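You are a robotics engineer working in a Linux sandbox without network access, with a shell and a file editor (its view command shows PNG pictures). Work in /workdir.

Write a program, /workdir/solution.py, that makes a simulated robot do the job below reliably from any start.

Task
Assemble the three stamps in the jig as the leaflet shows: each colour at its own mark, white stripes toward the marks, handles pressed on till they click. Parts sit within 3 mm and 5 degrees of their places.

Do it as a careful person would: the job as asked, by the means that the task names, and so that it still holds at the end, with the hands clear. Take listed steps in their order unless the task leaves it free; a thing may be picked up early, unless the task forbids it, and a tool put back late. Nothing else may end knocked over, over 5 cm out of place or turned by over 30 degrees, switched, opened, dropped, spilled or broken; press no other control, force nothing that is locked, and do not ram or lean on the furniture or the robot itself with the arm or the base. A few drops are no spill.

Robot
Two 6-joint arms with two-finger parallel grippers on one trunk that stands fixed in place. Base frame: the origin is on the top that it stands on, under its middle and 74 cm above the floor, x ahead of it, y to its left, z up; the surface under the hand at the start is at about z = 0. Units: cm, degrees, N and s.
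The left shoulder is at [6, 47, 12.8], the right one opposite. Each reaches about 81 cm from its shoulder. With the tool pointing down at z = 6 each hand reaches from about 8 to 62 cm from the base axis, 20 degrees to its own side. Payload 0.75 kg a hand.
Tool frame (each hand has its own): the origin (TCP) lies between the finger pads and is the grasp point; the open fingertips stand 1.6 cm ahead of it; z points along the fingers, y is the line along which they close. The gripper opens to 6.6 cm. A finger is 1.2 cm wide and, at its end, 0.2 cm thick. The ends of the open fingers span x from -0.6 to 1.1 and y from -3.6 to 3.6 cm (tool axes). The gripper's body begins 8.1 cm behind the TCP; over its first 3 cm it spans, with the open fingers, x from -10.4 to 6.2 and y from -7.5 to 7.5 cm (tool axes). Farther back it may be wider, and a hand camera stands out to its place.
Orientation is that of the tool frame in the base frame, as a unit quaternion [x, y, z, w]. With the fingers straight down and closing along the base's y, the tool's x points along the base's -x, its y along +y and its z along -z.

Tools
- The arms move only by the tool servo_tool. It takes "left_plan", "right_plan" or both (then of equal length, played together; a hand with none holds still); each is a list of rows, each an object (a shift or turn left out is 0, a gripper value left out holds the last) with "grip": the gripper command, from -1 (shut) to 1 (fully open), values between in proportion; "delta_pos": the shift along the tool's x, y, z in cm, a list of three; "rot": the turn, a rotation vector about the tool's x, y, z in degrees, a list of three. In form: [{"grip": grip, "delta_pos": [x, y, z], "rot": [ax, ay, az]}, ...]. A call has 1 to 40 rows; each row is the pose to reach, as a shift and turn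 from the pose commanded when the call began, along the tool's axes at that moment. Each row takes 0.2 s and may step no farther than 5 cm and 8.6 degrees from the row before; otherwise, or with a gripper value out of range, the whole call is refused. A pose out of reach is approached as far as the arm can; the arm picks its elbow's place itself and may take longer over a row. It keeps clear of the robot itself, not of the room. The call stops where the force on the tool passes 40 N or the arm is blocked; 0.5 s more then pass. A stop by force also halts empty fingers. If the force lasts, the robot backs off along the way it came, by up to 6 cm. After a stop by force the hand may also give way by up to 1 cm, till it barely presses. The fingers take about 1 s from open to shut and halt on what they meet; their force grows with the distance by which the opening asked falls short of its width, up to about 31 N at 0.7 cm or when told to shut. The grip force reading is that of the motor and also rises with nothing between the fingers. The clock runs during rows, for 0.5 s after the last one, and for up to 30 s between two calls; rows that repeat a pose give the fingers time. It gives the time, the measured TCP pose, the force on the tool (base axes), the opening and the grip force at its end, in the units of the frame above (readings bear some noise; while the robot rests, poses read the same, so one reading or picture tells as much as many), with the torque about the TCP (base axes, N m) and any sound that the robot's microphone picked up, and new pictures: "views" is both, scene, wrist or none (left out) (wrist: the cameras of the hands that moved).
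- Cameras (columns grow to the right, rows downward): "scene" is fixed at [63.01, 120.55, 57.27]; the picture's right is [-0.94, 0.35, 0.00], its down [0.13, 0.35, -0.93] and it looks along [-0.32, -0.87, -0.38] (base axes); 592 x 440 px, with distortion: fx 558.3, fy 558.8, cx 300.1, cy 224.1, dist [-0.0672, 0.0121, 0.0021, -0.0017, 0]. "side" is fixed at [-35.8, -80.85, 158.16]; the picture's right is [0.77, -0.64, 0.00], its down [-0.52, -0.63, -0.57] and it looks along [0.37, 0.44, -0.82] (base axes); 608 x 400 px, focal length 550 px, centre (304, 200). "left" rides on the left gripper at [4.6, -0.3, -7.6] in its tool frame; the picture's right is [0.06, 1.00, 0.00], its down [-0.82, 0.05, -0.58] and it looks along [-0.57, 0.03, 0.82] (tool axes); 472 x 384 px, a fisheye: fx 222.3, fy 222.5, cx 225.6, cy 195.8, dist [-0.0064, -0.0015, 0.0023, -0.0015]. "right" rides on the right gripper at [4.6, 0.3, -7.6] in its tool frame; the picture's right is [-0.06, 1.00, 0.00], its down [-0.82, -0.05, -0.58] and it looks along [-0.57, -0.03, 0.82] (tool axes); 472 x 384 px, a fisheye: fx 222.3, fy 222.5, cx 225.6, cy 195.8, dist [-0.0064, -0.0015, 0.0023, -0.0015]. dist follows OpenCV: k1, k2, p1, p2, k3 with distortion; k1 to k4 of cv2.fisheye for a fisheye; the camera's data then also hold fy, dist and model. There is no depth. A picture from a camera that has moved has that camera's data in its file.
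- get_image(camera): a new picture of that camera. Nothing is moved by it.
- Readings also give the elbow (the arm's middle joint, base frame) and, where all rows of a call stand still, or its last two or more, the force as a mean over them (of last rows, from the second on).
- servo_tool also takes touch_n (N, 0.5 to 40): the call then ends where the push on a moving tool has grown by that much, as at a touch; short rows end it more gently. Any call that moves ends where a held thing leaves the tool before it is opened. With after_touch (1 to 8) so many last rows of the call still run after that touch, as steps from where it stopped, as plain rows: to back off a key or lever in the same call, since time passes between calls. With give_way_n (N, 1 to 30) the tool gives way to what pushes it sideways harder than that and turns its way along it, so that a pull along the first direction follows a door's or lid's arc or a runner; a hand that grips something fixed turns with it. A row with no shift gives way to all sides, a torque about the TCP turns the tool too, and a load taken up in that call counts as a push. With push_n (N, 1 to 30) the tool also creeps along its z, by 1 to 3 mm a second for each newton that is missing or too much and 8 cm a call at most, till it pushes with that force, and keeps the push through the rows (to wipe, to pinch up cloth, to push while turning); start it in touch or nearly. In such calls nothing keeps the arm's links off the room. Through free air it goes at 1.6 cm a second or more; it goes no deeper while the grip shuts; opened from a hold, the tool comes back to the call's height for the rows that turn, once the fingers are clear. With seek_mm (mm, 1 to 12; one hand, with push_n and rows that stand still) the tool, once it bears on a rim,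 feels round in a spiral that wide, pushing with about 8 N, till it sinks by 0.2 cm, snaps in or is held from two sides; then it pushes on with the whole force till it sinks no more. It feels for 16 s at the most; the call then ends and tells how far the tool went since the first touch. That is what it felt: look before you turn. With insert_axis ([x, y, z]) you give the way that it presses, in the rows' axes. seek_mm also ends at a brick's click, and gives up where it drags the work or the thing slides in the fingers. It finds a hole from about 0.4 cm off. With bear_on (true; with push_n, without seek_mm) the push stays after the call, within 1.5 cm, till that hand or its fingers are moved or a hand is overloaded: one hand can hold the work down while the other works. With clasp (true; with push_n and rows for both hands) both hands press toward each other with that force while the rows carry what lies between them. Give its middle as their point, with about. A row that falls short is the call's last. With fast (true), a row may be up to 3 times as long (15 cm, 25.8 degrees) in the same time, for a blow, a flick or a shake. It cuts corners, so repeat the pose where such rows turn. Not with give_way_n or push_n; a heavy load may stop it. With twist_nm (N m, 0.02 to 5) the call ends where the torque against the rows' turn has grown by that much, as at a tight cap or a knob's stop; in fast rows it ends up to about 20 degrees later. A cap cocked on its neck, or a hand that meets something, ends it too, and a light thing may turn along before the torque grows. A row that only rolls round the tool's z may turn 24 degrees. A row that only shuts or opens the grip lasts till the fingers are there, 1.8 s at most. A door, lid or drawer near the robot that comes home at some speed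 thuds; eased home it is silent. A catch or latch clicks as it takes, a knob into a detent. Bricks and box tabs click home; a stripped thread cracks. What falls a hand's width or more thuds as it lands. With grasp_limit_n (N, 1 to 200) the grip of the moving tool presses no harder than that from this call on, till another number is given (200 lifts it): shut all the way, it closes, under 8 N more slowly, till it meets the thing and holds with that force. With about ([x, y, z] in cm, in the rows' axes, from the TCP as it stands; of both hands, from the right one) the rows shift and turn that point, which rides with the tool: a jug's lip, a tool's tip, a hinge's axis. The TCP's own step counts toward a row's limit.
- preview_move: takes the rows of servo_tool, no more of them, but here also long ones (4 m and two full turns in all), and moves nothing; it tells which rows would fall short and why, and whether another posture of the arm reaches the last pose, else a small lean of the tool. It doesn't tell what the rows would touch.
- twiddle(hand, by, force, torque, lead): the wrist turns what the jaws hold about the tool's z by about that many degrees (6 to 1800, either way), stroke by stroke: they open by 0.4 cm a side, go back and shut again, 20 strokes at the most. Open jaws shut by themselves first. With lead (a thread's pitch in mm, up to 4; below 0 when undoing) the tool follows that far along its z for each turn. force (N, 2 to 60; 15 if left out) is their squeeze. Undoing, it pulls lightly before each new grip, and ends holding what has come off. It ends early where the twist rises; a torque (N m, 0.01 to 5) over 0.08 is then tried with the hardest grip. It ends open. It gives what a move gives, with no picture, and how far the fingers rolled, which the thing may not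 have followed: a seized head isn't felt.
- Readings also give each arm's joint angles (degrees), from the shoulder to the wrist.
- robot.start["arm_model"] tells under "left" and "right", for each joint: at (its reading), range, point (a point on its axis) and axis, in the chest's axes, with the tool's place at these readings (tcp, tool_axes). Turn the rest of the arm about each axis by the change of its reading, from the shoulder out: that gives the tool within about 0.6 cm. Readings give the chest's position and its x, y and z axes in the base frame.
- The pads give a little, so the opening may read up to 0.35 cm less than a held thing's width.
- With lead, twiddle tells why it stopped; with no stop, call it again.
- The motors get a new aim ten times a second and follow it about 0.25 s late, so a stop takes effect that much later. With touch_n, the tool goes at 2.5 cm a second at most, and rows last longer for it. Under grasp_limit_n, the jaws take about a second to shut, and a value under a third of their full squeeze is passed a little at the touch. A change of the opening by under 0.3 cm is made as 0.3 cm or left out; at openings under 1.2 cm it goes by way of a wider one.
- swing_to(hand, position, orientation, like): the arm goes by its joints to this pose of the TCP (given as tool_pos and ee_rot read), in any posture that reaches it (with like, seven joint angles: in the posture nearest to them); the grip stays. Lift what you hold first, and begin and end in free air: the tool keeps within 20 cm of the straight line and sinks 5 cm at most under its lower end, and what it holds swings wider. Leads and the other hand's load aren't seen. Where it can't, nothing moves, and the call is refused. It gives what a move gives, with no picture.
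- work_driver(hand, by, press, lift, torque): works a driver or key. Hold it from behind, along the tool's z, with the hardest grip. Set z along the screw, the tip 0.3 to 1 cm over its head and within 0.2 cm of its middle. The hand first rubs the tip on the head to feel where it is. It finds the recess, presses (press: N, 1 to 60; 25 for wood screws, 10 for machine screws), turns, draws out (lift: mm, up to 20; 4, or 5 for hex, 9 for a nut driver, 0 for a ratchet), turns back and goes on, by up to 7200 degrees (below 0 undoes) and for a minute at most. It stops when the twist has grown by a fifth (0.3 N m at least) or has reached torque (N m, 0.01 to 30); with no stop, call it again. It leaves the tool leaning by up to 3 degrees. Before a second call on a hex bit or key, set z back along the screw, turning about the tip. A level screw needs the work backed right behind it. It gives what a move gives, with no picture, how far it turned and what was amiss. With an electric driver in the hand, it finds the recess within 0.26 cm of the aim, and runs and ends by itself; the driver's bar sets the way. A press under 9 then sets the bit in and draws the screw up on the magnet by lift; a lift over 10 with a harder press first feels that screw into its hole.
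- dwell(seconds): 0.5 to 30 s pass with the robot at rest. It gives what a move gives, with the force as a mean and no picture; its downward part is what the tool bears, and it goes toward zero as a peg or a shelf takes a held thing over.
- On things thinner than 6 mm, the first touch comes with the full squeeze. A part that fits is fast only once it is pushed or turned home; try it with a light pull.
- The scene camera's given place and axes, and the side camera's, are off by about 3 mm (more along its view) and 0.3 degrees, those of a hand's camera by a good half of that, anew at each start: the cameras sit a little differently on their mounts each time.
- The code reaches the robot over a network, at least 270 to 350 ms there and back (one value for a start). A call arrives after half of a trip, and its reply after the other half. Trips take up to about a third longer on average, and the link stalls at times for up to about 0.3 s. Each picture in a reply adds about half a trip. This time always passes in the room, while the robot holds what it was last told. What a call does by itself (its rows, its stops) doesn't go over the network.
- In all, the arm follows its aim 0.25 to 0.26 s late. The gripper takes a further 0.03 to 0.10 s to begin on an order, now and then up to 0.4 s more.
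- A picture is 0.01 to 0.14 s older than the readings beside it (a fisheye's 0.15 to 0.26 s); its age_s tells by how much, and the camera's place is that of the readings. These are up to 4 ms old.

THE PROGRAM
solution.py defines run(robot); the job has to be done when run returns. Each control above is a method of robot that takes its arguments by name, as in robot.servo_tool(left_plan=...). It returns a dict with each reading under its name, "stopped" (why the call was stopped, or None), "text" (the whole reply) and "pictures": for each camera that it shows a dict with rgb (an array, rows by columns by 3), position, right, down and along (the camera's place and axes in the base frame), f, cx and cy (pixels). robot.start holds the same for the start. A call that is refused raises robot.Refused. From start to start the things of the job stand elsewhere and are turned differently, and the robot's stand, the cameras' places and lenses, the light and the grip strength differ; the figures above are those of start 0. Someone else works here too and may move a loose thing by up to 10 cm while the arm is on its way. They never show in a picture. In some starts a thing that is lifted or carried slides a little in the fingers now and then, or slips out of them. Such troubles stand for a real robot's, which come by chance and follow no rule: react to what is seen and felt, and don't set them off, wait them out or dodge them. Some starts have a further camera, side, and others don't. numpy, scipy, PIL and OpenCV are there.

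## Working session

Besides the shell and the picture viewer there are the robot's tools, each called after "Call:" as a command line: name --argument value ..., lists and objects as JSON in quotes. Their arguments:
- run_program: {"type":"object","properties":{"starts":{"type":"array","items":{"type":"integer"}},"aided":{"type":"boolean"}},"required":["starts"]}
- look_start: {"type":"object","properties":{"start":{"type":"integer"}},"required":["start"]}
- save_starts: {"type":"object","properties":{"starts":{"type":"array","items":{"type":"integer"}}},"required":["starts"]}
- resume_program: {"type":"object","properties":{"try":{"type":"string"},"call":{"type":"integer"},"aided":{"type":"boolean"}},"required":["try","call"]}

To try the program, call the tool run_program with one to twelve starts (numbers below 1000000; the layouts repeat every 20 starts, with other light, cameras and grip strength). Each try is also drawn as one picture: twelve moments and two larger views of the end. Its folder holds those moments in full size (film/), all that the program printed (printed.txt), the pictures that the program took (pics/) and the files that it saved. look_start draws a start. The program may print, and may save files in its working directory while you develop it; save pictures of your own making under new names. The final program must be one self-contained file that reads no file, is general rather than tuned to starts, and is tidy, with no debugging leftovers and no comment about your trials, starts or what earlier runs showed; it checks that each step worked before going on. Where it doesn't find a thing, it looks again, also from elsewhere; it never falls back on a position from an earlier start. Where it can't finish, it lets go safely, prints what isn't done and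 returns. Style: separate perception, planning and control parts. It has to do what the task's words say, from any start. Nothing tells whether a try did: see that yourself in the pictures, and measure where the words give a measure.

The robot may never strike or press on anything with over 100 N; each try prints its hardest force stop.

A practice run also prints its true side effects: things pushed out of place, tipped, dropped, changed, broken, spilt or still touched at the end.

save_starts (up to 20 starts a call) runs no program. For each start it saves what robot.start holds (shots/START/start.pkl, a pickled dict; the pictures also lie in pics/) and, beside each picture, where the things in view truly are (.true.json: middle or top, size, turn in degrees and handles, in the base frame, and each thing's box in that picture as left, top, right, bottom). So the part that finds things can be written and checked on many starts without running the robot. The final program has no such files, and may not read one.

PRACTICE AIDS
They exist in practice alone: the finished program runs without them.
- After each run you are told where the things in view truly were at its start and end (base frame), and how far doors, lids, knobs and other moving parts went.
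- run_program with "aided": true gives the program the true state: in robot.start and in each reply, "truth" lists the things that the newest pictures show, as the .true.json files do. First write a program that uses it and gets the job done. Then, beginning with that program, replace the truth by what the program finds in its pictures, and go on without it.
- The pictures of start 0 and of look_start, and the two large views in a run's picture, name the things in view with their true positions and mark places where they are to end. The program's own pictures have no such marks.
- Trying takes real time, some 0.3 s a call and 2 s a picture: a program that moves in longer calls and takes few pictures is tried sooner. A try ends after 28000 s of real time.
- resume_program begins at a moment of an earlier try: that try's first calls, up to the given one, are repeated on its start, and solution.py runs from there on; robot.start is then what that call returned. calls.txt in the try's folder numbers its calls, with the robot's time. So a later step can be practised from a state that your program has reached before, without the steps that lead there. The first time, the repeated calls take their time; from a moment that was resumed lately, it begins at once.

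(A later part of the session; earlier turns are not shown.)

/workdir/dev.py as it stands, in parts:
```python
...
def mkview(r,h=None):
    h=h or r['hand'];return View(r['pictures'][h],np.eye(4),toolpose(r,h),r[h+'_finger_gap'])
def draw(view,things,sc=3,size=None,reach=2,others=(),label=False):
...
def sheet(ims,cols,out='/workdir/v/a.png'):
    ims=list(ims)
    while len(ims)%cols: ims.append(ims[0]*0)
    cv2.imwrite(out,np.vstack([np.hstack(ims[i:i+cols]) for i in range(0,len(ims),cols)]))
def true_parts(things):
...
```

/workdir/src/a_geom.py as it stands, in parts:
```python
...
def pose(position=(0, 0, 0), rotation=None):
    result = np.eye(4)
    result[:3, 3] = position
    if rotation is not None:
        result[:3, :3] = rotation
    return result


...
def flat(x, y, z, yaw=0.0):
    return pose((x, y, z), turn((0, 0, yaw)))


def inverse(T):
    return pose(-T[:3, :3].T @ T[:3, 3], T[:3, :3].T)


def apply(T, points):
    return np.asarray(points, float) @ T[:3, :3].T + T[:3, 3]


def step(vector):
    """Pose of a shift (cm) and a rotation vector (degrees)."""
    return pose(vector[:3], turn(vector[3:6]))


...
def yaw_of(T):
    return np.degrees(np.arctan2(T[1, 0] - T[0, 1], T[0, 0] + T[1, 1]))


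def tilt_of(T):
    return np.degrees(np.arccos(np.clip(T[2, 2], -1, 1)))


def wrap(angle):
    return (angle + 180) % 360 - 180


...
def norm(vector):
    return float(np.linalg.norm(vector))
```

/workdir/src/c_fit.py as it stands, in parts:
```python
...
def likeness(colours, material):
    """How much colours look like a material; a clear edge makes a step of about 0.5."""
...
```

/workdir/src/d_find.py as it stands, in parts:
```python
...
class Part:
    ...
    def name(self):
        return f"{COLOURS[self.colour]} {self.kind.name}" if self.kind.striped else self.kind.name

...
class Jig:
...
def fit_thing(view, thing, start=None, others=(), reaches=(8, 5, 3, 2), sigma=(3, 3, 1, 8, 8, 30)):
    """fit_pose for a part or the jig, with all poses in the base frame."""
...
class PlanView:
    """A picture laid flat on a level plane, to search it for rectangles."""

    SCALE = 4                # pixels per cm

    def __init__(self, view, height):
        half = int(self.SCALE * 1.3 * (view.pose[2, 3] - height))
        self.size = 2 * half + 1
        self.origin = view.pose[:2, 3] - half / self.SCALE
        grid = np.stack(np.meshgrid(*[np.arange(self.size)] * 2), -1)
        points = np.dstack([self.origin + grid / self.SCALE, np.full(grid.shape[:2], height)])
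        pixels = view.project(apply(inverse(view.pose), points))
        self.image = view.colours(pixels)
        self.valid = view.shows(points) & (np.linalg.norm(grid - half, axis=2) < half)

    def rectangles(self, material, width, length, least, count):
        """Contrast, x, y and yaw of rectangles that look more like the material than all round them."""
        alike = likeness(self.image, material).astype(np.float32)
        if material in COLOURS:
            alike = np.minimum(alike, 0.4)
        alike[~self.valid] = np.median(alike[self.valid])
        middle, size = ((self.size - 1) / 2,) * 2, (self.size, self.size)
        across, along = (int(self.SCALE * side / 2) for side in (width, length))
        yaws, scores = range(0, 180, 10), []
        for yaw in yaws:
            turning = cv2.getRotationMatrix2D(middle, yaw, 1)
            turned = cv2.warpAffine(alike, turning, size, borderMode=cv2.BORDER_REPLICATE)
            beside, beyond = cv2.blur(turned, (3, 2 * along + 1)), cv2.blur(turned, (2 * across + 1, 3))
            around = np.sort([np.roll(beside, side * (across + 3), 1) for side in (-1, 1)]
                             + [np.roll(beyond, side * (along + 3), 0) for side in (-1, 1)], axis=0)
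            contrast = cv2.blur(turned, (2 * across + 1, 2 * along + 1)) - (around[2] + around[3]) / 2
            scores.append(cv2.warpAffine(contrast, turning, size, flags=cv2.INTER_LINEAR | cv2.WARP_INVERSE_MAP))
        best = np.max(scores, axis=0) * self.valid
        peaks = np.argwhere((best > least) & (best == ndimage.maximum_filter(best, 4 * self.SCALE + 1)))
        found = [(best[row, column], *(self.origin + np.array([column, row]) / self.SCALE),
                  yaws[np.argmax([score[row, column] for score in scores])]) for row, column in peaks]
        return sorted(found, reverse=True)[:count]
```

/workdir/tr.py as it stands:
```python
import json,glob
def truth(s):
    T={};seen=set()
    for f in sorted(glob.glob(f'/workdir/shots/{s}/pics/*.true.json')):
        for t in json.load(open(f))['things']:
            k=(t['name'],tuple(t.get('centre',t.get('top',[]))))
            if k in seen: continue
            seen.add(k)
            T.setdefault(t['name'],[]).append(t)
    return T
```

Call:
run_program --starts '[21,26,29,37]' --aided true

```text
start 21: the program ran to its end; ended at 57 s after 20 calls; force stops 0; side effects: none; picture: runs/007_start21/film.png
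truly, at the start (base frame, cm): dust cover middle [13.5, 12.8, 0.8], turned -109.0 degrees; red die holder middle [43.3, 30.3, 2.7], turned 50.0 degrees; stamp housing middle [23.0, -36.9, 1.5], turned -70.0 degrees; dust cover middle [41.8, 12.0, 1.4], turned -9.0 degrees; blue die holder middle [51.5, 35.2, 2.3], turned -67.0 degrees; stamp housing middle [42.9, -44.5, 1.5], turned 86.0 degrees; dust cover middle [34.2, 9.8, 1.3], turned 9.0 degrees; green die holder middle [17.9, 20.5, 2.4], turned -158.0 degrees; stamp housing middle [35.2, -25.5, 1.4], turned -45.0 degrees; red stamp handle middle [51.1, -41.3, 1.5], turned -122.0 degrees; blue stamp handle middle [29.9, -51.7, 1.6], turned 13.0 degrees; green stamp handle middle [31.5, -40.5, 1.7], turned 28.0 degrees; cover board middle [35.0, 22.5, 0.3], turned -90.0 degrees; stamp jig middle [34.0, -8.0, 1.0], turned -90.0 degrees; handle board middle [35.0, -38.5, 0.3], turned -90.0 degrees; stamp leaflet middle [61.0, -8.0, 13.3], turned -90.0 degrees
truly, at the end (base frame, cm): dust cover middle [13.5, 12.8, 0.8], turned -109.0 degrees; red die holder middle [43.3, 30.3, 2.7], turned 50.0 degrees; stamp housing middle [23.0, -36.9, 1.5], turned -70.0 degrees; dust cover middle [41.8, 12.0, 1.4], turned -9.0 degrees; blue die holder middle [51.5, 35.2, 2.3], turned -67.0 degrees; stamp housing middle [42.9, -44.5, 1.5], turned 86.0 degrees; dust cover middle [34.2, 9.8, 1.3], turned 9.0 degrees; green die holder middle [17.9, 20.5, 2.4], turned -158.0 degrees; stamp housing middle [35.2, -25.5, 1.4], turned -45.0 degrees; red stamp handle middle [51.1, -41.3, 1.5], turned -122.0 degrees; blue stamp handle middle [29.9, -51.7, 1.6], turned 13.0 degrees; green stamp handle middle [31.5, -40.5, 1.7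], turned 28.0 degrees; cover board middle [35.0, 22.5, 0.3], turned -90.0 degrees; handle board middle [35.0, -38.5, 0.3], turned -90.0 degrees; printed yellow t-shirt middle [32.1, 46.3, 3.2], its own corners (two of the hem, then the upper outer ends) [[32.5, 38.4, 0.1], [31.7, 45.6, 0.1], [41.9, 51.2, 0.1], [24.4, 40.8, 0.1]], the middle of its top edge [34.3, 54.7, 0.5], 20% lying open; stamp jig middle [34.0, -8.0, 1.0], turned -90.0 degrees

start 26: the program ran to its end; ended at 59 s after 20 calls; force stops 0; side effects: none; picture: runs/007_start26/film.png
truly, at the start (base frame, cm): dust cover middle [22.0, 38.0, 1.4], turned 175.0 degrees; red die holder middle [31.3, 14.2, 2.5], turned 80.0 degrees; stamp housing middle [21.7, -27.2, 1.5], turned 7.0 degrees; dust cover middle [33.0, 28.7, 1.4], turned -170.0 degrees; blue die holder middle [41.4, 22.2, 2.7], turned 78.0 degrees; stamp housing middle [34.7, -20.8, 1.4], turned 143.0 degrees; dust cover middle [46.1, 16.2, 1.4], turned 176.0 degrees; green die holder middle [8.7, 18.5, 2.1], turned 141.0 degrees; stamp housing middle [39.5, -30.4, 1.5], turned -115.0 degrees; red stamp handle middle [50.0, -32.1, 1.6], turned -41.0 degrees; blue stamp handle middle [22.1, -36.3, 1.7], turned 109.0 degrees; green stamp handle middle [41.8, -39.3, 1.7], turned -172.0 degrees; stamp jig middle [34.0, -3.0, 1.0], turned -90.0 degrees; cover board middle [35.0, 27.5, 0.3], turned -90.0 degrees; stamp leaflet middle [61.0, -3.0, 13.3], turned -90.0 degrees; handle board middle [34.2, -34.2, 0.3], turned -89.0 degrees
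truly, at the end (base frame, cm): dust cover middle [22.0, 38.0, 1.4], turned 175.0 degrees; red die holder middle [31.3, 14.2, 2.5], turned 80.0 degrees; stamp housing middle [21.7, -27.2, 1.5], turned 7.0 degrees; dust cover middle [33.0, 28.7, 1.4], turned -170.0 degrees; blue die holder middle [41.4, 22.2, 2.7], turned 78.0 degrees; stamp housing middle [34.7, -20.8, 1.4], turned 143.0 degrees; dust cover middle [46.1, 16.2, 1.4], turned 176.0 degrees; green die holder middle [8.7, 18.5, 2.1], turned 141.0 degrees; stamp housing middle [39.5, -30.4, 1.5], turned -115.0 degrees; red stamp handle middle [50.0, -32.1, 1.6], turned -41.0 degrees; blue stamp handle middle [22.1, -36.3, 1.7], turned 109.0 degrees; green stamp handle middle [41.8, -39.3, 1.7], turned -172.0 degrees; cover board middle [35.0, 27.5, 0.3], turned -90.0 degrees; handle board middle [34.2, -34.2, 0.3], turned -89.0 degrees; printed yellow t-shirt middle [32.1, 51.3, 3.2], its own corners (two of the hem, then the upper outer ends) [[32.5, 43.4, 0.1], [31.7, 50.6, 0.1], [41.9, 56.2, 0.1], [24.4, 45.8, 0.1]], the middle of its top edge [34.3, 59.7, 0.5], 20% lying open; stamp jig middle [34.0, -3.0, 1.0], turned -90.0 degrees

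start 29: the program ran to its end; ended at 53 s after 20 calls; force stops 0; side effects: none; picture: runs/007_start29/film.png
truly, at the start (base frame, cm): dust cover middle [22.3, 22.6, 1.4], turned 2.0 degrees; red die holder middle [41.9, 31.1, 2.7], turned -74.0 degrees; stamp housing middle [19.4, -32.5, 1.4], turned -22.0 degrees; dust cover middle [32.2, 17.3, 1.4], turned 25.0 degrees; blue die holder middle [39.3, 22.7, 2.7], turned -73.0 degrees; stamp housing middle [37.7, -24.1, 1.5], turned -47.0 degrees; dust cover middle [46.6, 17.7, 1.4], turned -70.0 degrees; green die holder middle [19.2, 35.7, 2.5], turned -84.0 degrees; stamp housing middle [49.4, -28.5, 1.5], turned -124.0 degrees; red stamp handle middle [36.8, -40.3, 1.7], turned 90.0 degrees; blue stamp handle middle [29.0, -40.2, 1.7], turned -104.0 degrees; green stamp handle middle [34.8, -32.1, 1.7], turned 142.0 degrees; stamp jig middle [34.0, -3.0, 1.0], turned -90.0 degrees; cover board middle [35.0, 27.5, 0.3], turned -90.0 degrees; stamp leaflet middle [61.0, -3.0, 13.3], turned -90.0 degrees; handle board middle [35.0, -33.5, 0.3], turned -90.0 degrees
truly, at the end (base frame, cm): dust cover middle [22.3, 22.6, 1.4], turned 2.0 degrees; red die holder middle [41.9, 31.1, 2.7], turned -74.0 degrees; stamp housing middle [19.4, -32.5, 1.4], turned -22.0 degrees; dust cover middle [32.2, 17.3, 1.4], turned 25.0 degrees; blue die holder middle [39.3, 22.7, 2.7], turned -73.0 degrees; stamp housing middle [37.7, -24.1, 1.5], turned -47.0 degrees; dust cover middle [46.6, 17.7, 1.4], turned -70.0 degrees; green die holder middle [19.2, 35.7, 2.5], turned -84.0 degrees; stamp housing middle [49.4, -28.5, 1.5], turned -124.0 degrees; red stamp handle middle [36.8, -40.3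, 1.7], turned 90.0 degrees; blue stamp handle middle [29.0, -40.2, 1.7], turned -104.0 degrees; green stamp handle middle [34.8, -32.1, 1.7], turned 142.0 degrees; cover board middle [35.0, 27.5, 0.3], turned -90.0 degrees; handle board middle [35.0, -33.5, 0.3], turned -90.0 degrees; printed yellow t-shirt middle [32.1, 51.3, 3.2], its own corners (two of the hem, then the upper outer ends) [[32.5, 43.4, 0.1], [31.7, 50.6, 0.1], [41.9, 56.2, 0.1], [24.4, 45.8, 0.1]], the middle of its top edge [34.3, 59.7, 0.5], 20% lying open; stamp jig middle [34.0, -3.0, 1.0], turned -90.0 degrees

start 37: the program ran to its end; ended at 53 s after 20 calls; force stops 0; side effects: none; picture: runs/007_start37/film.png
truly, at the start (base frame, cm): dust cover middle [6.9, 25.4, 0.8], turned 112.0 degrees; red die holder middle [33.5, 29.2, 2.7], turned 151.0 degrees; stamp housing middle [23.6, -29.8, 1.5], turned 77.0 degrees; dust cover middle [25.6, 13.9, 1.2], turned -104.0 degrees; blue die holder middle [50.8, 26.8, 2.5], turned -74.0 degrees; stamp housing middle [38.0, -34.2, 1.5], turned -121.0 degrees; dust cover middle [51.0, 39.1, 1.2], turned -127.0 degrees; green die holder middle [25.5, 32.5, 2.7], turned -90.0 degrees; stamp housing middle [31.0, -37.9, 1.5], turned -179.0 degrees; red stamp handle middle [47.6, -38.2, 1.7], turned 170.0 degrees; blue stamp handle middle [20.3, -47.2, 1.4], turned -7.0 degrees; green stamp handle middle [32.8, -44.6, 1.7], turned 116.0 degrees; stamp jig middle [34.0, -3.0, 1.0], turned -90.0 degrees; cover board middle [35.0, 27.5, 0.3], turned -90.0 degrees; printed yellow t-shirt middle [32.1, 51.3, 3.2], its own corners (two of the hem, then the upper outer ends) [[32.5, 43.4, 0.1], [31.7, 50.6, 0.1], [41.9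, 56.2, 0.1], [24.4, 45.8, 0.1]], the middle of its top edge [34.3, 59.7, 0.5], 20% lying open; handle board middle [35.0, -33.5, 0.3], turned -90.0 degrees
truly, at the end (base frame, cm): dust cover middle [6.9, 25.4, 0.8], turned 112.0 degrees; red die holder middle [33.5, 29.2, 2.7], turned 151.0 degrees; stamp housing middle [23.6, -29.8, 1.5], turned 77.0 degrees; dust cover middle [25.6, 13.9, 1.2], turned -104.0 degrees; blue die holder middle [50.8, 26.8, 2.5], turned -74.0 degrees; stamp housing middle [38.0, -34.2, 1.5], turned -121.0 degrees; dust cover middle [51.0, 39.1, 1.2], turned -127.0 degrees; green die holder middle [25.5, 32.5, 2.7], turned -90.0 degrees; stamp housing middle [31.0, -37.9, 1.5], turned -179.0 degrees; red stamp handle middle [47.6, -38.2, 1.7], turned 170.0 degrees; blue stamp handle middle [20.3, -47.2, 1.4], turned -7.0 degrees; green stamp handle middle [32.8, -44.6, 1.7], turned 116.0 degrees; cover board middle [35.0, 27.5, 0.3], turned -90.0 degrees; handle board middle [35.0, -33.5, 0.3], turned -90.0 degrees; printed yellow t-shirt middle [32.1, 51.3, 3.2], its own corners (two of the hem, then the upper outer ends) [[32.5, 43.4, 0.1], [31.7, 50.6, 0.1], [41.9, 56.2, 0.1], [24.4, 45.8, 0.1]], the middle of its top edge [34.3, 59.7, 0.5], 20% lying open; stamp jig middle [34.0, -3.0, 1.0], turned -90.0 degrees
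```

```bash
cd /workdir && python - <<'E'
s=open('src/d_find.py').read()
s=s.replace("    SCALE = 4                # pixels per cm\n","    SCALE = 4                # pixels per cm\n    SLANT = 0.95             # tangent of the flattest line of sight\n")
s=s.replace("half = int(self.SCALE * 1.3 * (view.pose[2, 3] - height))","half = int(self.SCALE * self.SLANT * (view.pose[2, 3] - height))")
s+='''

def find_jig(view):
    """The jig, known by three marks of different colours in a row; None if it does not show."""
    plan = PlanView(view, PLATE_TOP)
    marks = {colour: [np.array(found[1:3]) for found in plan.rectangles(colour, MARK_WIDTH, MARK_LENGTH, 0.04, 3)]
             for colour in COLOURS}
    best, most = None, 0
    for colours in itertools.permutations(COLOURS):
        for first, middle, last in itertools.product(*(marks[colour] for colour in colours)):
            if abs(norm(last - first) - 2 * PITCH) < 2.5 and norm((first + last) / 2 - middle) < 1.2:
                yaw = np.degrees(np.arctan2(*(last - first)[::-1])) - 90
                jig = Jig(colours, flat(*(first + middle + last) / 3, 0, yaw) @ flat(-MARK_X, 0, 0))
                fit = fit_thing(view, jig, reaches=(12, 8, 5, 3, 2), sigma=(3, 3, 2, 4, 4, 10))
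                if fit.support > 0.5 and fit.amount > most:
                    best, most = Jig(colours, fit.pose), fit.amount
    return best


def identify(view, kinds, colour, x, y, yaw, others):
    """The part that best explains a rectangle of some colour in the plan view."""
    eye = view.pose[:3, 3]
    reach = np.clip(130 / (eye[2] - 2), 4, 10)
    trials = []
    for kind in kinds:
        for turned, rolled in itertools.product((0, 180) if kind.striped else (0,), (0, -14, 14)):
            start = flat(x, y, 0.3 + kind.height / 2, yaw + turned) @ step((0, 0, 0, 0, rolled, 0))
            part = Part(kind, colour, start @ flat(0, 0, -kind.height / 2))
            fit = fit_thing(view, part, None, others, (reach, 0.6 * reach, 0.35 * reach), (2, 2, 0.6, 6, 6, 20))
            trials.append(Part(kind, colour, fit.pose, fit.support))
    part = max(trials, key=lambda trial: trial.support)
    fit = fit_thing(view, part, None, others, (3, 2))
    return Part(part.kind, colour, fit.pose, fit.support * (fit.amount > 10))


def find_parts(view, known=()):
    """The loose parts that lie under the camera, apart from the known things."""
    plan = PlanView(view, 1.8)
    searches = [((DIE, HANDLE), colour, 0.05) for colour in COLOURS] + [((HOUSING,), DARK, 0.1), ((COVER,), WHITE, 0.04)]
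    parts = []
    for kinds, colour, least in searches:
        for _, x, y, yaw in plan.rectangles(colour, 3.3, 5.5, least, 2 if colour in COLOURS else 6):
            if not any(covers(thing, (x, y)) for thing in [*known, *parts]):
                part = identify(view, kinds, colour, x, y, yaw, [*known, *parts])
                if part.support > 0.4:
                    parts.append(part)
    return parts


def covers(thing, place):
    """Whether a place lies within the outline of a part or of the jig."""
    size = (JIG_WIDTH, JIG_LENGTH) if isinstance(thing, Jig) else (thing.kind.width + 1, thing.kind.length + 1)
    return bool(np.all(np.abs(apply(inverse(thing.pose), (*place, 1.5))[:2]) < np.array(size) / 2))
'''
open('src/d_find.py','w').write(s)
E
cat > t_det.py <<'E'
exec(open('dev.py').read())
from tr import truth
ims=[]
for s in map(int,sys.argv[1:]):
    L=pickle.load(open(glob.glob(f'runs/00[78]_start{s}/log.pkl')[0],'rb'));TP=true_parts([t for l in truth(s%20).values() for t in l]);seen={}
    for i,r in enumerate(L):
        v=mkview(r);t=time.time();o=[]
        if i%8==0:
            jig=find_jig(v);print(s,i,'jig',jig and (jig.colours,jig.pose[:3,3],round(yaw_of(jig.pose),1),round(tilt_of(jig.pose),1)),'%.1fs'%(time.time()-t));continue
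        ps=find_parts(v,[jig])
        for p in ps:
            d=min([(norm(p.pose[:2,3]-q.pose[:2,3]),j) for j,q in enumerate(TP) if q.colour==p.colour and q.kind is p.kind]+[(99,0)]);q=TP[d[1]]
            dy=wrap(yaw_of(p.pose)-yaw_of(q.pose));dy=dy if p.kind.striped else wrap(2*dy)/2
            o.append('%s:%.2f'%(p.kind.name[:3],p.support)+('(y%.0f t%.0f/%d)'%(dy,tilt_of(p.pose),q.tilt) if d[0]<3.5 else ' X'))
            if d[0]<3.5 and i%8<5: seen[d[1]]=1
        print(s,i,'%.1fs'%(time.time()-t),' '.join(o))
        ims.append(draw(v,ps,1,label=True)[130:])
    print('missing',[q.name for j,q in enumerate(TP) if j not in seen])
sheet(ims[:28],4)
E
python t_det.py 21 26 29 37
```

```text
21 0 jig ((7, 8, 6), array([33.26, -8.29,  0.05]), np.float64(-1.9), np.float64(1.9)) 0.2s
21 1 0.6s die:0.99(y-2 t2/0) die:0.88(y-3 t15/15) dus:0.71(y-3 t4/0)
21 2 0.6s die:0.96(y-1 t2/0) dus:0.71(y-2 t13/16) dus:0.49(y-2 t6/0)
21 3 0.6s die:0.91(y-2 t1/0) die:0.91(y-1 t3/8)
21 4 0.6s die:0.97(y-2 t5/8) dus:0.58(y-2 t2/0)
21 5 0.3s dus:0.70(y-1 t14/16) dus:0.69(y-2 t0/0)
21 6 0.4s die:0.91(y-2 t15/15)
21 7 0.4s die:0.95(y-2 t6/8)
21 8 jig ((7, 8, 6), array([34.24, -8.66, -0.13]), np.float64(0.3), np.float64(1.7)) 0.3s
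21 9 0.7s han:0.95(y0 t10/9) hou:0.94(y0 t1/0)
21 10 0.7s han:0.47(y-90 t21/9) han:0.99(y1 t1/0) han:0.45(y-13 t11/13) hou:0.91(y-0 t10/10) hou:1.00(y1 t0/0)
21 11 0.7s han:0.90(y1 t10/0) hou:0.99(y2 t2/0) hou:0.96(y0 t0/0) dus:0.59 X
21 12 0.6s han:0.86(y1 t2/0)
21 13 0.4s han:0.93(y1 t12/13) hou:0.97(y0 t2/0)
21 14 0.2s hou:0.85(y0 t12/10)
21 15 0.5s han:0.98(y1 t10/9) hou:0.93(y0 t1/0)
missing []
26 0 jig ((7, 8, 6), array([34.24, -3.05,  0.22]), np.float64(0.2), np.float64(0.5)) 0.2s
26 1 0.6s die:0.99(y1 t1/0) dus:0.77(y-0 t1/0)
26 2 0.6s die:0.97(y-0 t9/11) die:0.99(y0 t2/0) dus:0.80(y1 t2/0)
26 3 0.7s die:0.97(y-1 t9/11) die:0.95(y0 t2/0) dus:0.62(y0 t2/0) dus:0.79(y0 t1/0)
26 4 0.6s die:0.96(y0 t4/0) dus:0.82(y0 t3/0)
26 5 0.6s die:0.98(y-0 t10/11) dus:0.71(y-0 t2/0)
26 6 0.4s dus:0.84(y0 t5/0) dus:0.69(y1 t12/0)
26 7 0.5s die:0.92(y0 t8/11) dus:0.79(y-0 t7/0)
26 8 jig ((7, 8, 6), array([34.88, -3.27, -0.44]), np.float64(-3.2), np.float64(2.4)) 0.2s
26 9 0.6s han:0.97(y-3 t8/9) han:0.97(y-3 t8/0) hou:1.00(y-3 t2/0) hou:0.99(y-1 t13/9)
26 10 0.5s han:0.95(y-2 t9/0) hou:0.97(y-2 t11/9) hou:0.96(y-2 t1/0)
26 11 0.6s han:0.77(y-2 t5/0) han:0.99(y-3 t1/0) hou:0.84(y-2 t4/0) hou:1.00(y-3 t4/0)
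26 12 0.6s han:0.98(y-3 t5/0) hou:0.62(y-3 t6/0)
26 13 0.3s hou:0.99(y-2 t3/0) hou:0.91(y-2 t11/9)
26 14 0.5s han:0.97(y-2 t9/9) hou:0.89(y-2 t12/9) hou:0.94(y-3 t3/0)
26 15 0.4s han:0.95(y-2 t3/0) hou:0.97(y-1 t2/0) hou:0.91(y-2 t11/9)
missing []
29 0 jig ((7, 8, 6), array([33.39, -3.54,  0.14]), np.float64(-1.5), np.float64(2.0)) 0.2s
29 1 0.6s die:0.98(y-1 t1/0) die:0.94(y-2 t1/0) dus:0.88(y-2 t4/0) dus:0.44 X
29 2 0.6s die:0.96(y-1 t1/0) die:0.98(y-2 t2/0) dus:0.83(y-2 t5/0)
29 3 0.7s die:0.94(y-0 t1/0) die:0.99(y-0 t18/20) die:0.96(y179 t3/0) dus:0.84(y-1 t12/0) dus:0.59(y-1 t5/0)
29 4 0.7s die:0.98(y0 t16/20) dus:0.78(y-1 t8/0)
29 5 0.5s die:0.90(y0 t20/20) dus:0.74(y0 t3/0)
29 6 0.4s die:0.99(y-1 t1/0) dus:0.89(y-1 t2/0)
29 7 0.5s die:0.97(y-0 t2/0) die:0.98(y-1 t1/0) dus:0.80(y-0 t2/0)
29 8 jig ((7, 8, 6), array([34.02, -2.24, -0.12]), np.float64(1.4), np.float64(1.2)) 0.2s
29 9 0.7s han:0.91(y1 t5/0)
29 10 0.6s han:0.93(y1 t4/0) han:0.90(y2 t3/0) han:0.95(y2 t1/0)
29 11 0.7s die:0.79 X han:0.93(y1 t6/0) hou:0.93(y2 t12/9) dus:0.53 X
29 12 0.7s die:0.74 X han:0.90(y180 t11/0) han:0.94(y0 t1/0)
29 13 0.6s han:0.90(y2 t2/0) hou:0.68(y2 t6/9)
29 14 0.5s han:0.64(y2 t1/0) hou:0.97(y2 t1/0)
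29 15 0.8s han:0.43 X hou:0.93(y2 t4/0) dus:0.40 X
missing ['housing', 'housing']
37 0 jig ((7, 8, 6), array([33.86, -3.55, -0.05]), np.float64(-0.6), np.float64(0.8)) 0.2s
37 1 0.6s die:0.94(y0 t14/16) dus:0.69(y-1 t7/9)
37 2 0.6s die:0.98(y-1 t1/0) die:0.99(y-1 t1/0) dus:0.81(y-1 t12/8)
37 3 0.7s die:0.98(y-1 t1/0) die:0.99(y-1 t1/0) dus:0.79(y-1 t6/8)
37 4 0.6s die:0.98(y-1 t1/0) die:0.91(y-1 t0/0) dus:0.83(y-1 t12/0)
37 5 0.5s die:0.93(y0 t15/16) dus:0.77(y-2 t6/9)
37 6 0.2s dus:0.87(y-1 t6/9)
37 7 0.6s die:0.61(y180 t3/0) dus:0.92(y-1 t5/8)
37 8 jig ((7, 8, 6), array([34.22, -3.27, -0.27]), np.float64(1.1), np.float64(1.3)) 0.2s
37 9 0.6s han:0.99(y1 t1/0)
37 10 0.7s han:0.97(y1 t2/0) hou:0.91(y2 t13/0) hou:1.00(y2 t2/0) dus:0.53 X
37 11 0.8s han:0.99(y2 t2/0) die:0.65 X hou:0.99(y1 t1/0) hou:0.96(y2 t1/0) hou:1.00(y2 t1/0)
37 12 0.7s han:0.95(y0 t2/0) hou:0.97(y2 t1/0) dus:0.62 X
37 13 0.6s die:0.61 X han:0.99(y1 t14/13)
37 14 0.5s die:0.42 X hou:0.98(y2 t2/0) hou:0.99(y2 t1/0)
37 15 0.7s han:0.99(y1 t1/0) hou:0.86(y2 t1/0) hou:0.99(y2 t1/0) dus:0.46 X
missing ['blue handle']
```

```bash
cd /workdir && python t_det.py 29 37 >/dev/null
```

```text
(no output)
```

View /workdir/v/a.png

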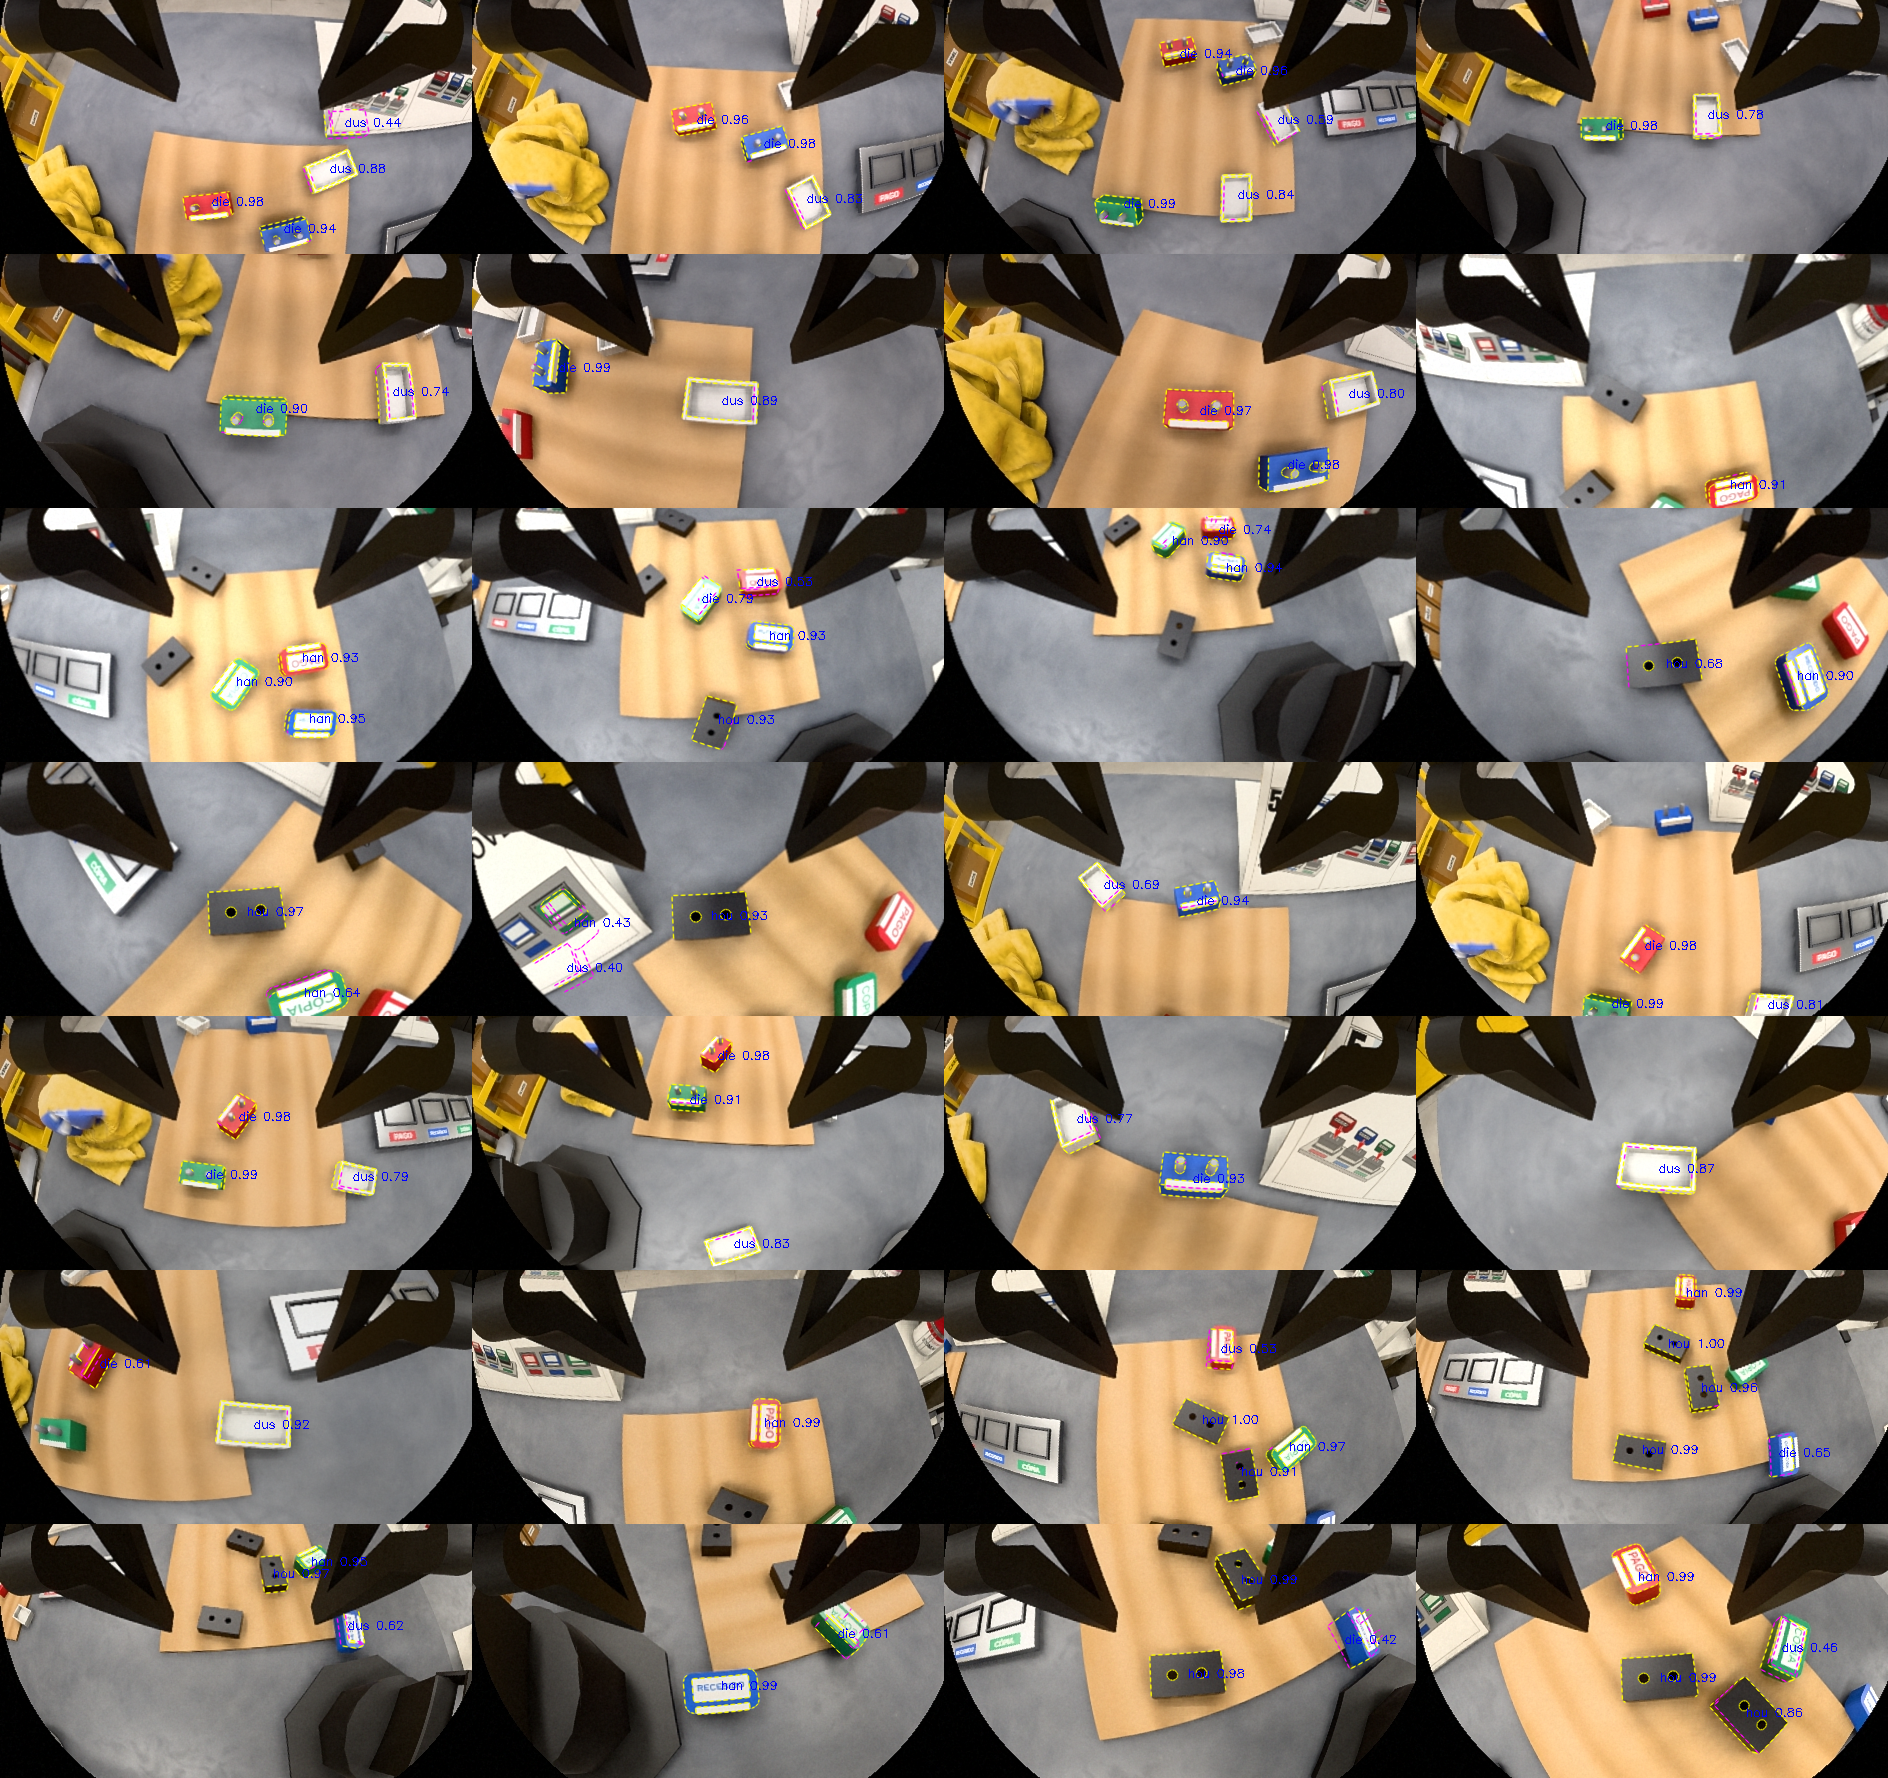

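```bash
cd /workdir && python - <<'E'
s=open('src/d_find.py').read()
a=s.index('    def rectangles(self');b=s.index('def find_jig')
s=s[:a]+'''    def map_of(self, material):
        alike = likeness(self.image, material).astype(np.float32)
        alike[~self.valid] = np.median(alike[self.valid])
        return alike

    def peaks(self, values, score, least, count):
        """x, y and yaw of the best places for a pattern; score rates it where it runs along the columns."""
        middle, size = ((self.size - 1) / 2,) * 2, (self.size, self.size)
        yaws, scores = range(0, 180, 10), []
        for yaw in yaws:
            turning = cv2.getRotationMatrix2D(middle, yaw, 1)
            turned = cv2.warpAffine(values, turning, size, borderMode=cv2.BORDER_REPLICATE)
            scores.append(cv2.warpAffine(score(turned), turning, size, flags=cv2.INTER_LINEAR | cv2.WARP_INVERSE_MAP))
        best = ndimage.gaussian_filter(np.max(scores, axis=0), 0.5) * self.valid
        found = np.argwhere((best > least) & (best == ndimage.maximum_filter(best, 4 * self.SCALE + 1)))
        return [(*(self.origin + np.array([column, row]) / self.SCALE),
                 yaws[np.argmax([layer[row, column] for layer in scores])])
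                for row, column in sorted(found, key=lambda place: -best[tuple(place)])[:count]]

    def rectangles(self, material, width, length, count):
        """Rectangles that look more like the material than what lies round them."""
        alike = self.map_of(material)
        if material in COLOURS:
            disc = cv2.getStructuringElement(cv2.MORPH_ELLIPSE, (3 * self.SCALE + 1,) * 2)
            alike = cv2.morphologyEx(np.minimum(alike, 0.3), cv2.MORPH_CLOSE, disc)
        across, along = (int(self.SCALE * side / 2) for side in (width, length))

        def contrast(values):
            beside, beyond = cv2.blur(values, (3, 2 * along + 1)), cv2.blur(values, (2 * across + 1, 3))
            around = np.sort([np.roll(beside, side * (across + 3), 1) for side in (-1, 1)]
                             + [np.roll(beyond, side * (along + 3), 0) for side in (-1, 1)], axis=0)
            return cv2.blur(values, (2 * across + 1, 2 * along + 1)) - (around[2] + around[3]) / 2

        return self.peaks(alike, contrast, 0.04, count)

    def hole_pairs(self, count):
        dark = ndimage.gaussian_filter(self.map_of(HOLE), 0.5)
        spots = cv2.dilate(cv2.morphologyEx(dark, cv2.MORPH_TOPHAT, np.ones((7, 7))), np.ones((2, 2)))
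        apart = round(POST_Y * self.SCALE)
        return self.peaks(spots, lambda values: np.minimum(np.roll(values, apart, 0), np.roll(values, -apart, 0))
                          - values, 0.12, count)


'''+s[b:]
s=s.replace("[np.array(found[1:3]) for found in plan.rectangles(colour, MARK_WIDTH, MARK_LENGTH, 0.04, 3)]","[np.array(found[:2]) for found in plan.rectangles(colour, MARK_WIDTH, MARK_LENGTH, 3)]")
a=s.index('    searches = [');b=s.index('def covers')
s=s[:a]+'''    searches = [((DIE, HANDLE), colour, plan.rectangles(colour, 3.3, 5.5, 3)) for colour in COLOURS]
    searches.append(((HOUSING,), DARK, plan.hole_pairs(5) + plan.rectangles(DARK, 3.4, 5.6, 4)))
    searches.append(((COVER,), WHITE, plan.rectangles(WHITE, 3.4, 5.6, 6)))
    parts = []
    for kinds, colour, places in searches:
        for x, y, yaw in places:
            if not any(covers(thing, (x, y)) for thing in [*known, *parts]):
                part = identify(view, kinds, colour, x, y, yaw, [*known, *parts])
                if part.support > 0.4:
                    parts.append(part)
    return parts


'''+s[b:]
open('src/d_find.py','w').write(s)
E
cat > t_det.py <<'E'
exec(open('dev.py').read())
from tr import truth
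ims=[];good={};bad=[]
for s in map(int,sys.argv[1:]):
    old=s<20
    L=pickle.load(open(glob.glob(f'runs/00[578]_start{s}/log.pkl')[0],'rb'));TP=true_parts([t for l in truth(s%20).values() for t in l]);seen={}
    jig=Jig((GREEN,BLUE,RED),flat(*truth(s%20)['stamp jig'][0]['centre'][:2],0))
    for i,r in enumerate(L):
        if not r.get('pictures') or (old and i>5 and not r.get('thing')): continue
        v=mkview(r);t=time.time();o=[]
        if i%8==0 and not old:
            jig=find_jig(v);continue
        ps=find_parts(v,[jig]);show=False
        for p in ps:
            d=min([(norm(p.pose[:2,3]-q.pose[:2,3]),j) for j,q in enumerate(TP) if q.colour==p.colour and q.kind is p.kind]+[(99,0)]);q=TP[d[1]]
            dy=wrap(yaw_of(p.pose)-yaw_of(q.pose));dy=dy if p.kind.striped else wrap(2*dy)/2
            e=p.middle-v.pose[:3,3];ang=np.degrees(np.arctan2(norm(e[:2]),-e[2]))
            if d[0]<3.5 and abs(dy)<10:
                good.setdefault(p.kind.name,[]).append(p.support)
                if not r.get('thing'): seen[d[1]]=max(seen.get(d[1],0),p.support)
            else: bad.append('%d/%d %s %.2f a%.0f'%(s,i,p.kind.name[:3],p.support,ang)+(' y%.0f'%dy if d[0]<3.5 else ''));show=p.support>.55
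        if r.get('thing'):
            q=true_parts([r['thing']])[0]
            if not any(norm(p.pose[:2,3]-q.pose[:2,3])<2 and p.kind is q.kind and p.support>.6 for p in ps): print('close miss',s,i,q.name,[round(p.support,2) for p in ps]);show=True
        if show: ims.append(draw(v,ps,1,label=True)[130:])
    print(s,'weak',[(q.name,round(seen.get(j,0),2)) for j,q in enumerate(TP) if seen.get(j,0)<.7])
print(bad)
for k,l in good.items(): print(k,len(l),np.percentile(l,[0,5,25,50]))
sheet(ims[:20],4)
E
python t_det.py 21 26 29 37 0 3 4
```

```text
21 weak [('dust cover', np.float64(0.58))]
26 weak []
29 weak []
37 weak [('dust cover', np.float64(0.69))]
close miss 0 12 dust cover [np.float64(0.49)]
close miss 0 13 dust cover [np.float64(0.52)]
close miss 0 14 dust cover [np.float64(0.49)]
close miss 0 15 dust cover [np.float64(0.46)]
close miss 0 16 dust cover [np.float64(0.41)]
close miss 0 17 dust cover [np.float64(0.47)]
close miss 0 18 dust cover [np.float64(0.48)]
0 weak [('dust cover', np.float64(0.42)), ('dust cover', np.float64(0.45)), ('dust cover', np.float64(0.44))]
close miss 3 25 blue die holder [np.float64(0.97), np.float64(0.44), np.float64(0.42)]
close miss 3 42 blue handle [np.float64(0.89), np.float64(0.92)]
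3 weak [('dust cover', 0)]
close miss 4 20 dust cover [np.float64(0.77), np.float64(0.71)]
close miss 4 21 dust cover [np.float64(0.82)]
close miss 4 22 dust cover [np.float64(0.57), np.float64(0.8)]
close miss 4 23 dust cover []
4 weak [('dust cover', np.float64(0.66))]
['26/9 hou 0.57 a35', '26/15 han 0.65 a35 y178', '26/15 hou 0.43 a35 y89', '29/1 dus 0.44 a29', '29/2 die 0.78 a15', '29/3 die 0.96 a33 y179', '29/5 hou 0.64 a38', '29/11 die 0.79 a26', '29/12 han 0.94 a45 y-179', '29/15 die 0.40 a44', '29/15 han 0.43 a37', '29/15 dus 0.40 a38', '29/15 dus 0.54 a37', '37/5 hou 0.46 a41', '37/9 dus 0.42 a32', '37/14 die 0.56 a46', '0/5 han 0.90 a41 y178', '0/21 hou 0.58 a40', '0/32 die 0.66 a44', '0/35 die 0.41 a38', '0/42 han 0.54 a42 y-99', '0/46 hou 0.51 a27', '3/17 dus 0.55 a35 y-86', '3/20 die 0.52 a44 y-86', '3/22 han 0.49 a45', '3/24 dus 0.48 a42 y-86', '3/25 die 0.44 a11', '3/25 hou 0.42 a41', '3/26 dus 0.56 a28 y-84', '3/38 hou 0.54 a21 y89', '3/42 han 0.92 a29', '3/44 han 0.95 a28', '3/45 han 0.92 a29', '3/46 han 0.47 a39', '4/17 dus 0.46 a40 y88', '4/20 dus 0.71 a20', '4/21 dus 0.82 a26', '4/22 dus 0.80 a40', '4/24 dus 0.56 a41 y-89', '4/26 hou 0.41 a41', '4/36 han 0.72 a38 y180', '4/42 hou 0.52 a37', '4/43 hou 0.45 a41', '4/46 dus 0.52 a44']
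die holder 85 [0.64 0.83 0.92 0.95]
dust cover 74 [0.41 0.46 0.66 0.75]
handle 77 [0.64 0.8  0.9  0.95]
housing 87 [0.45 0.76 0.9  0.96]
```

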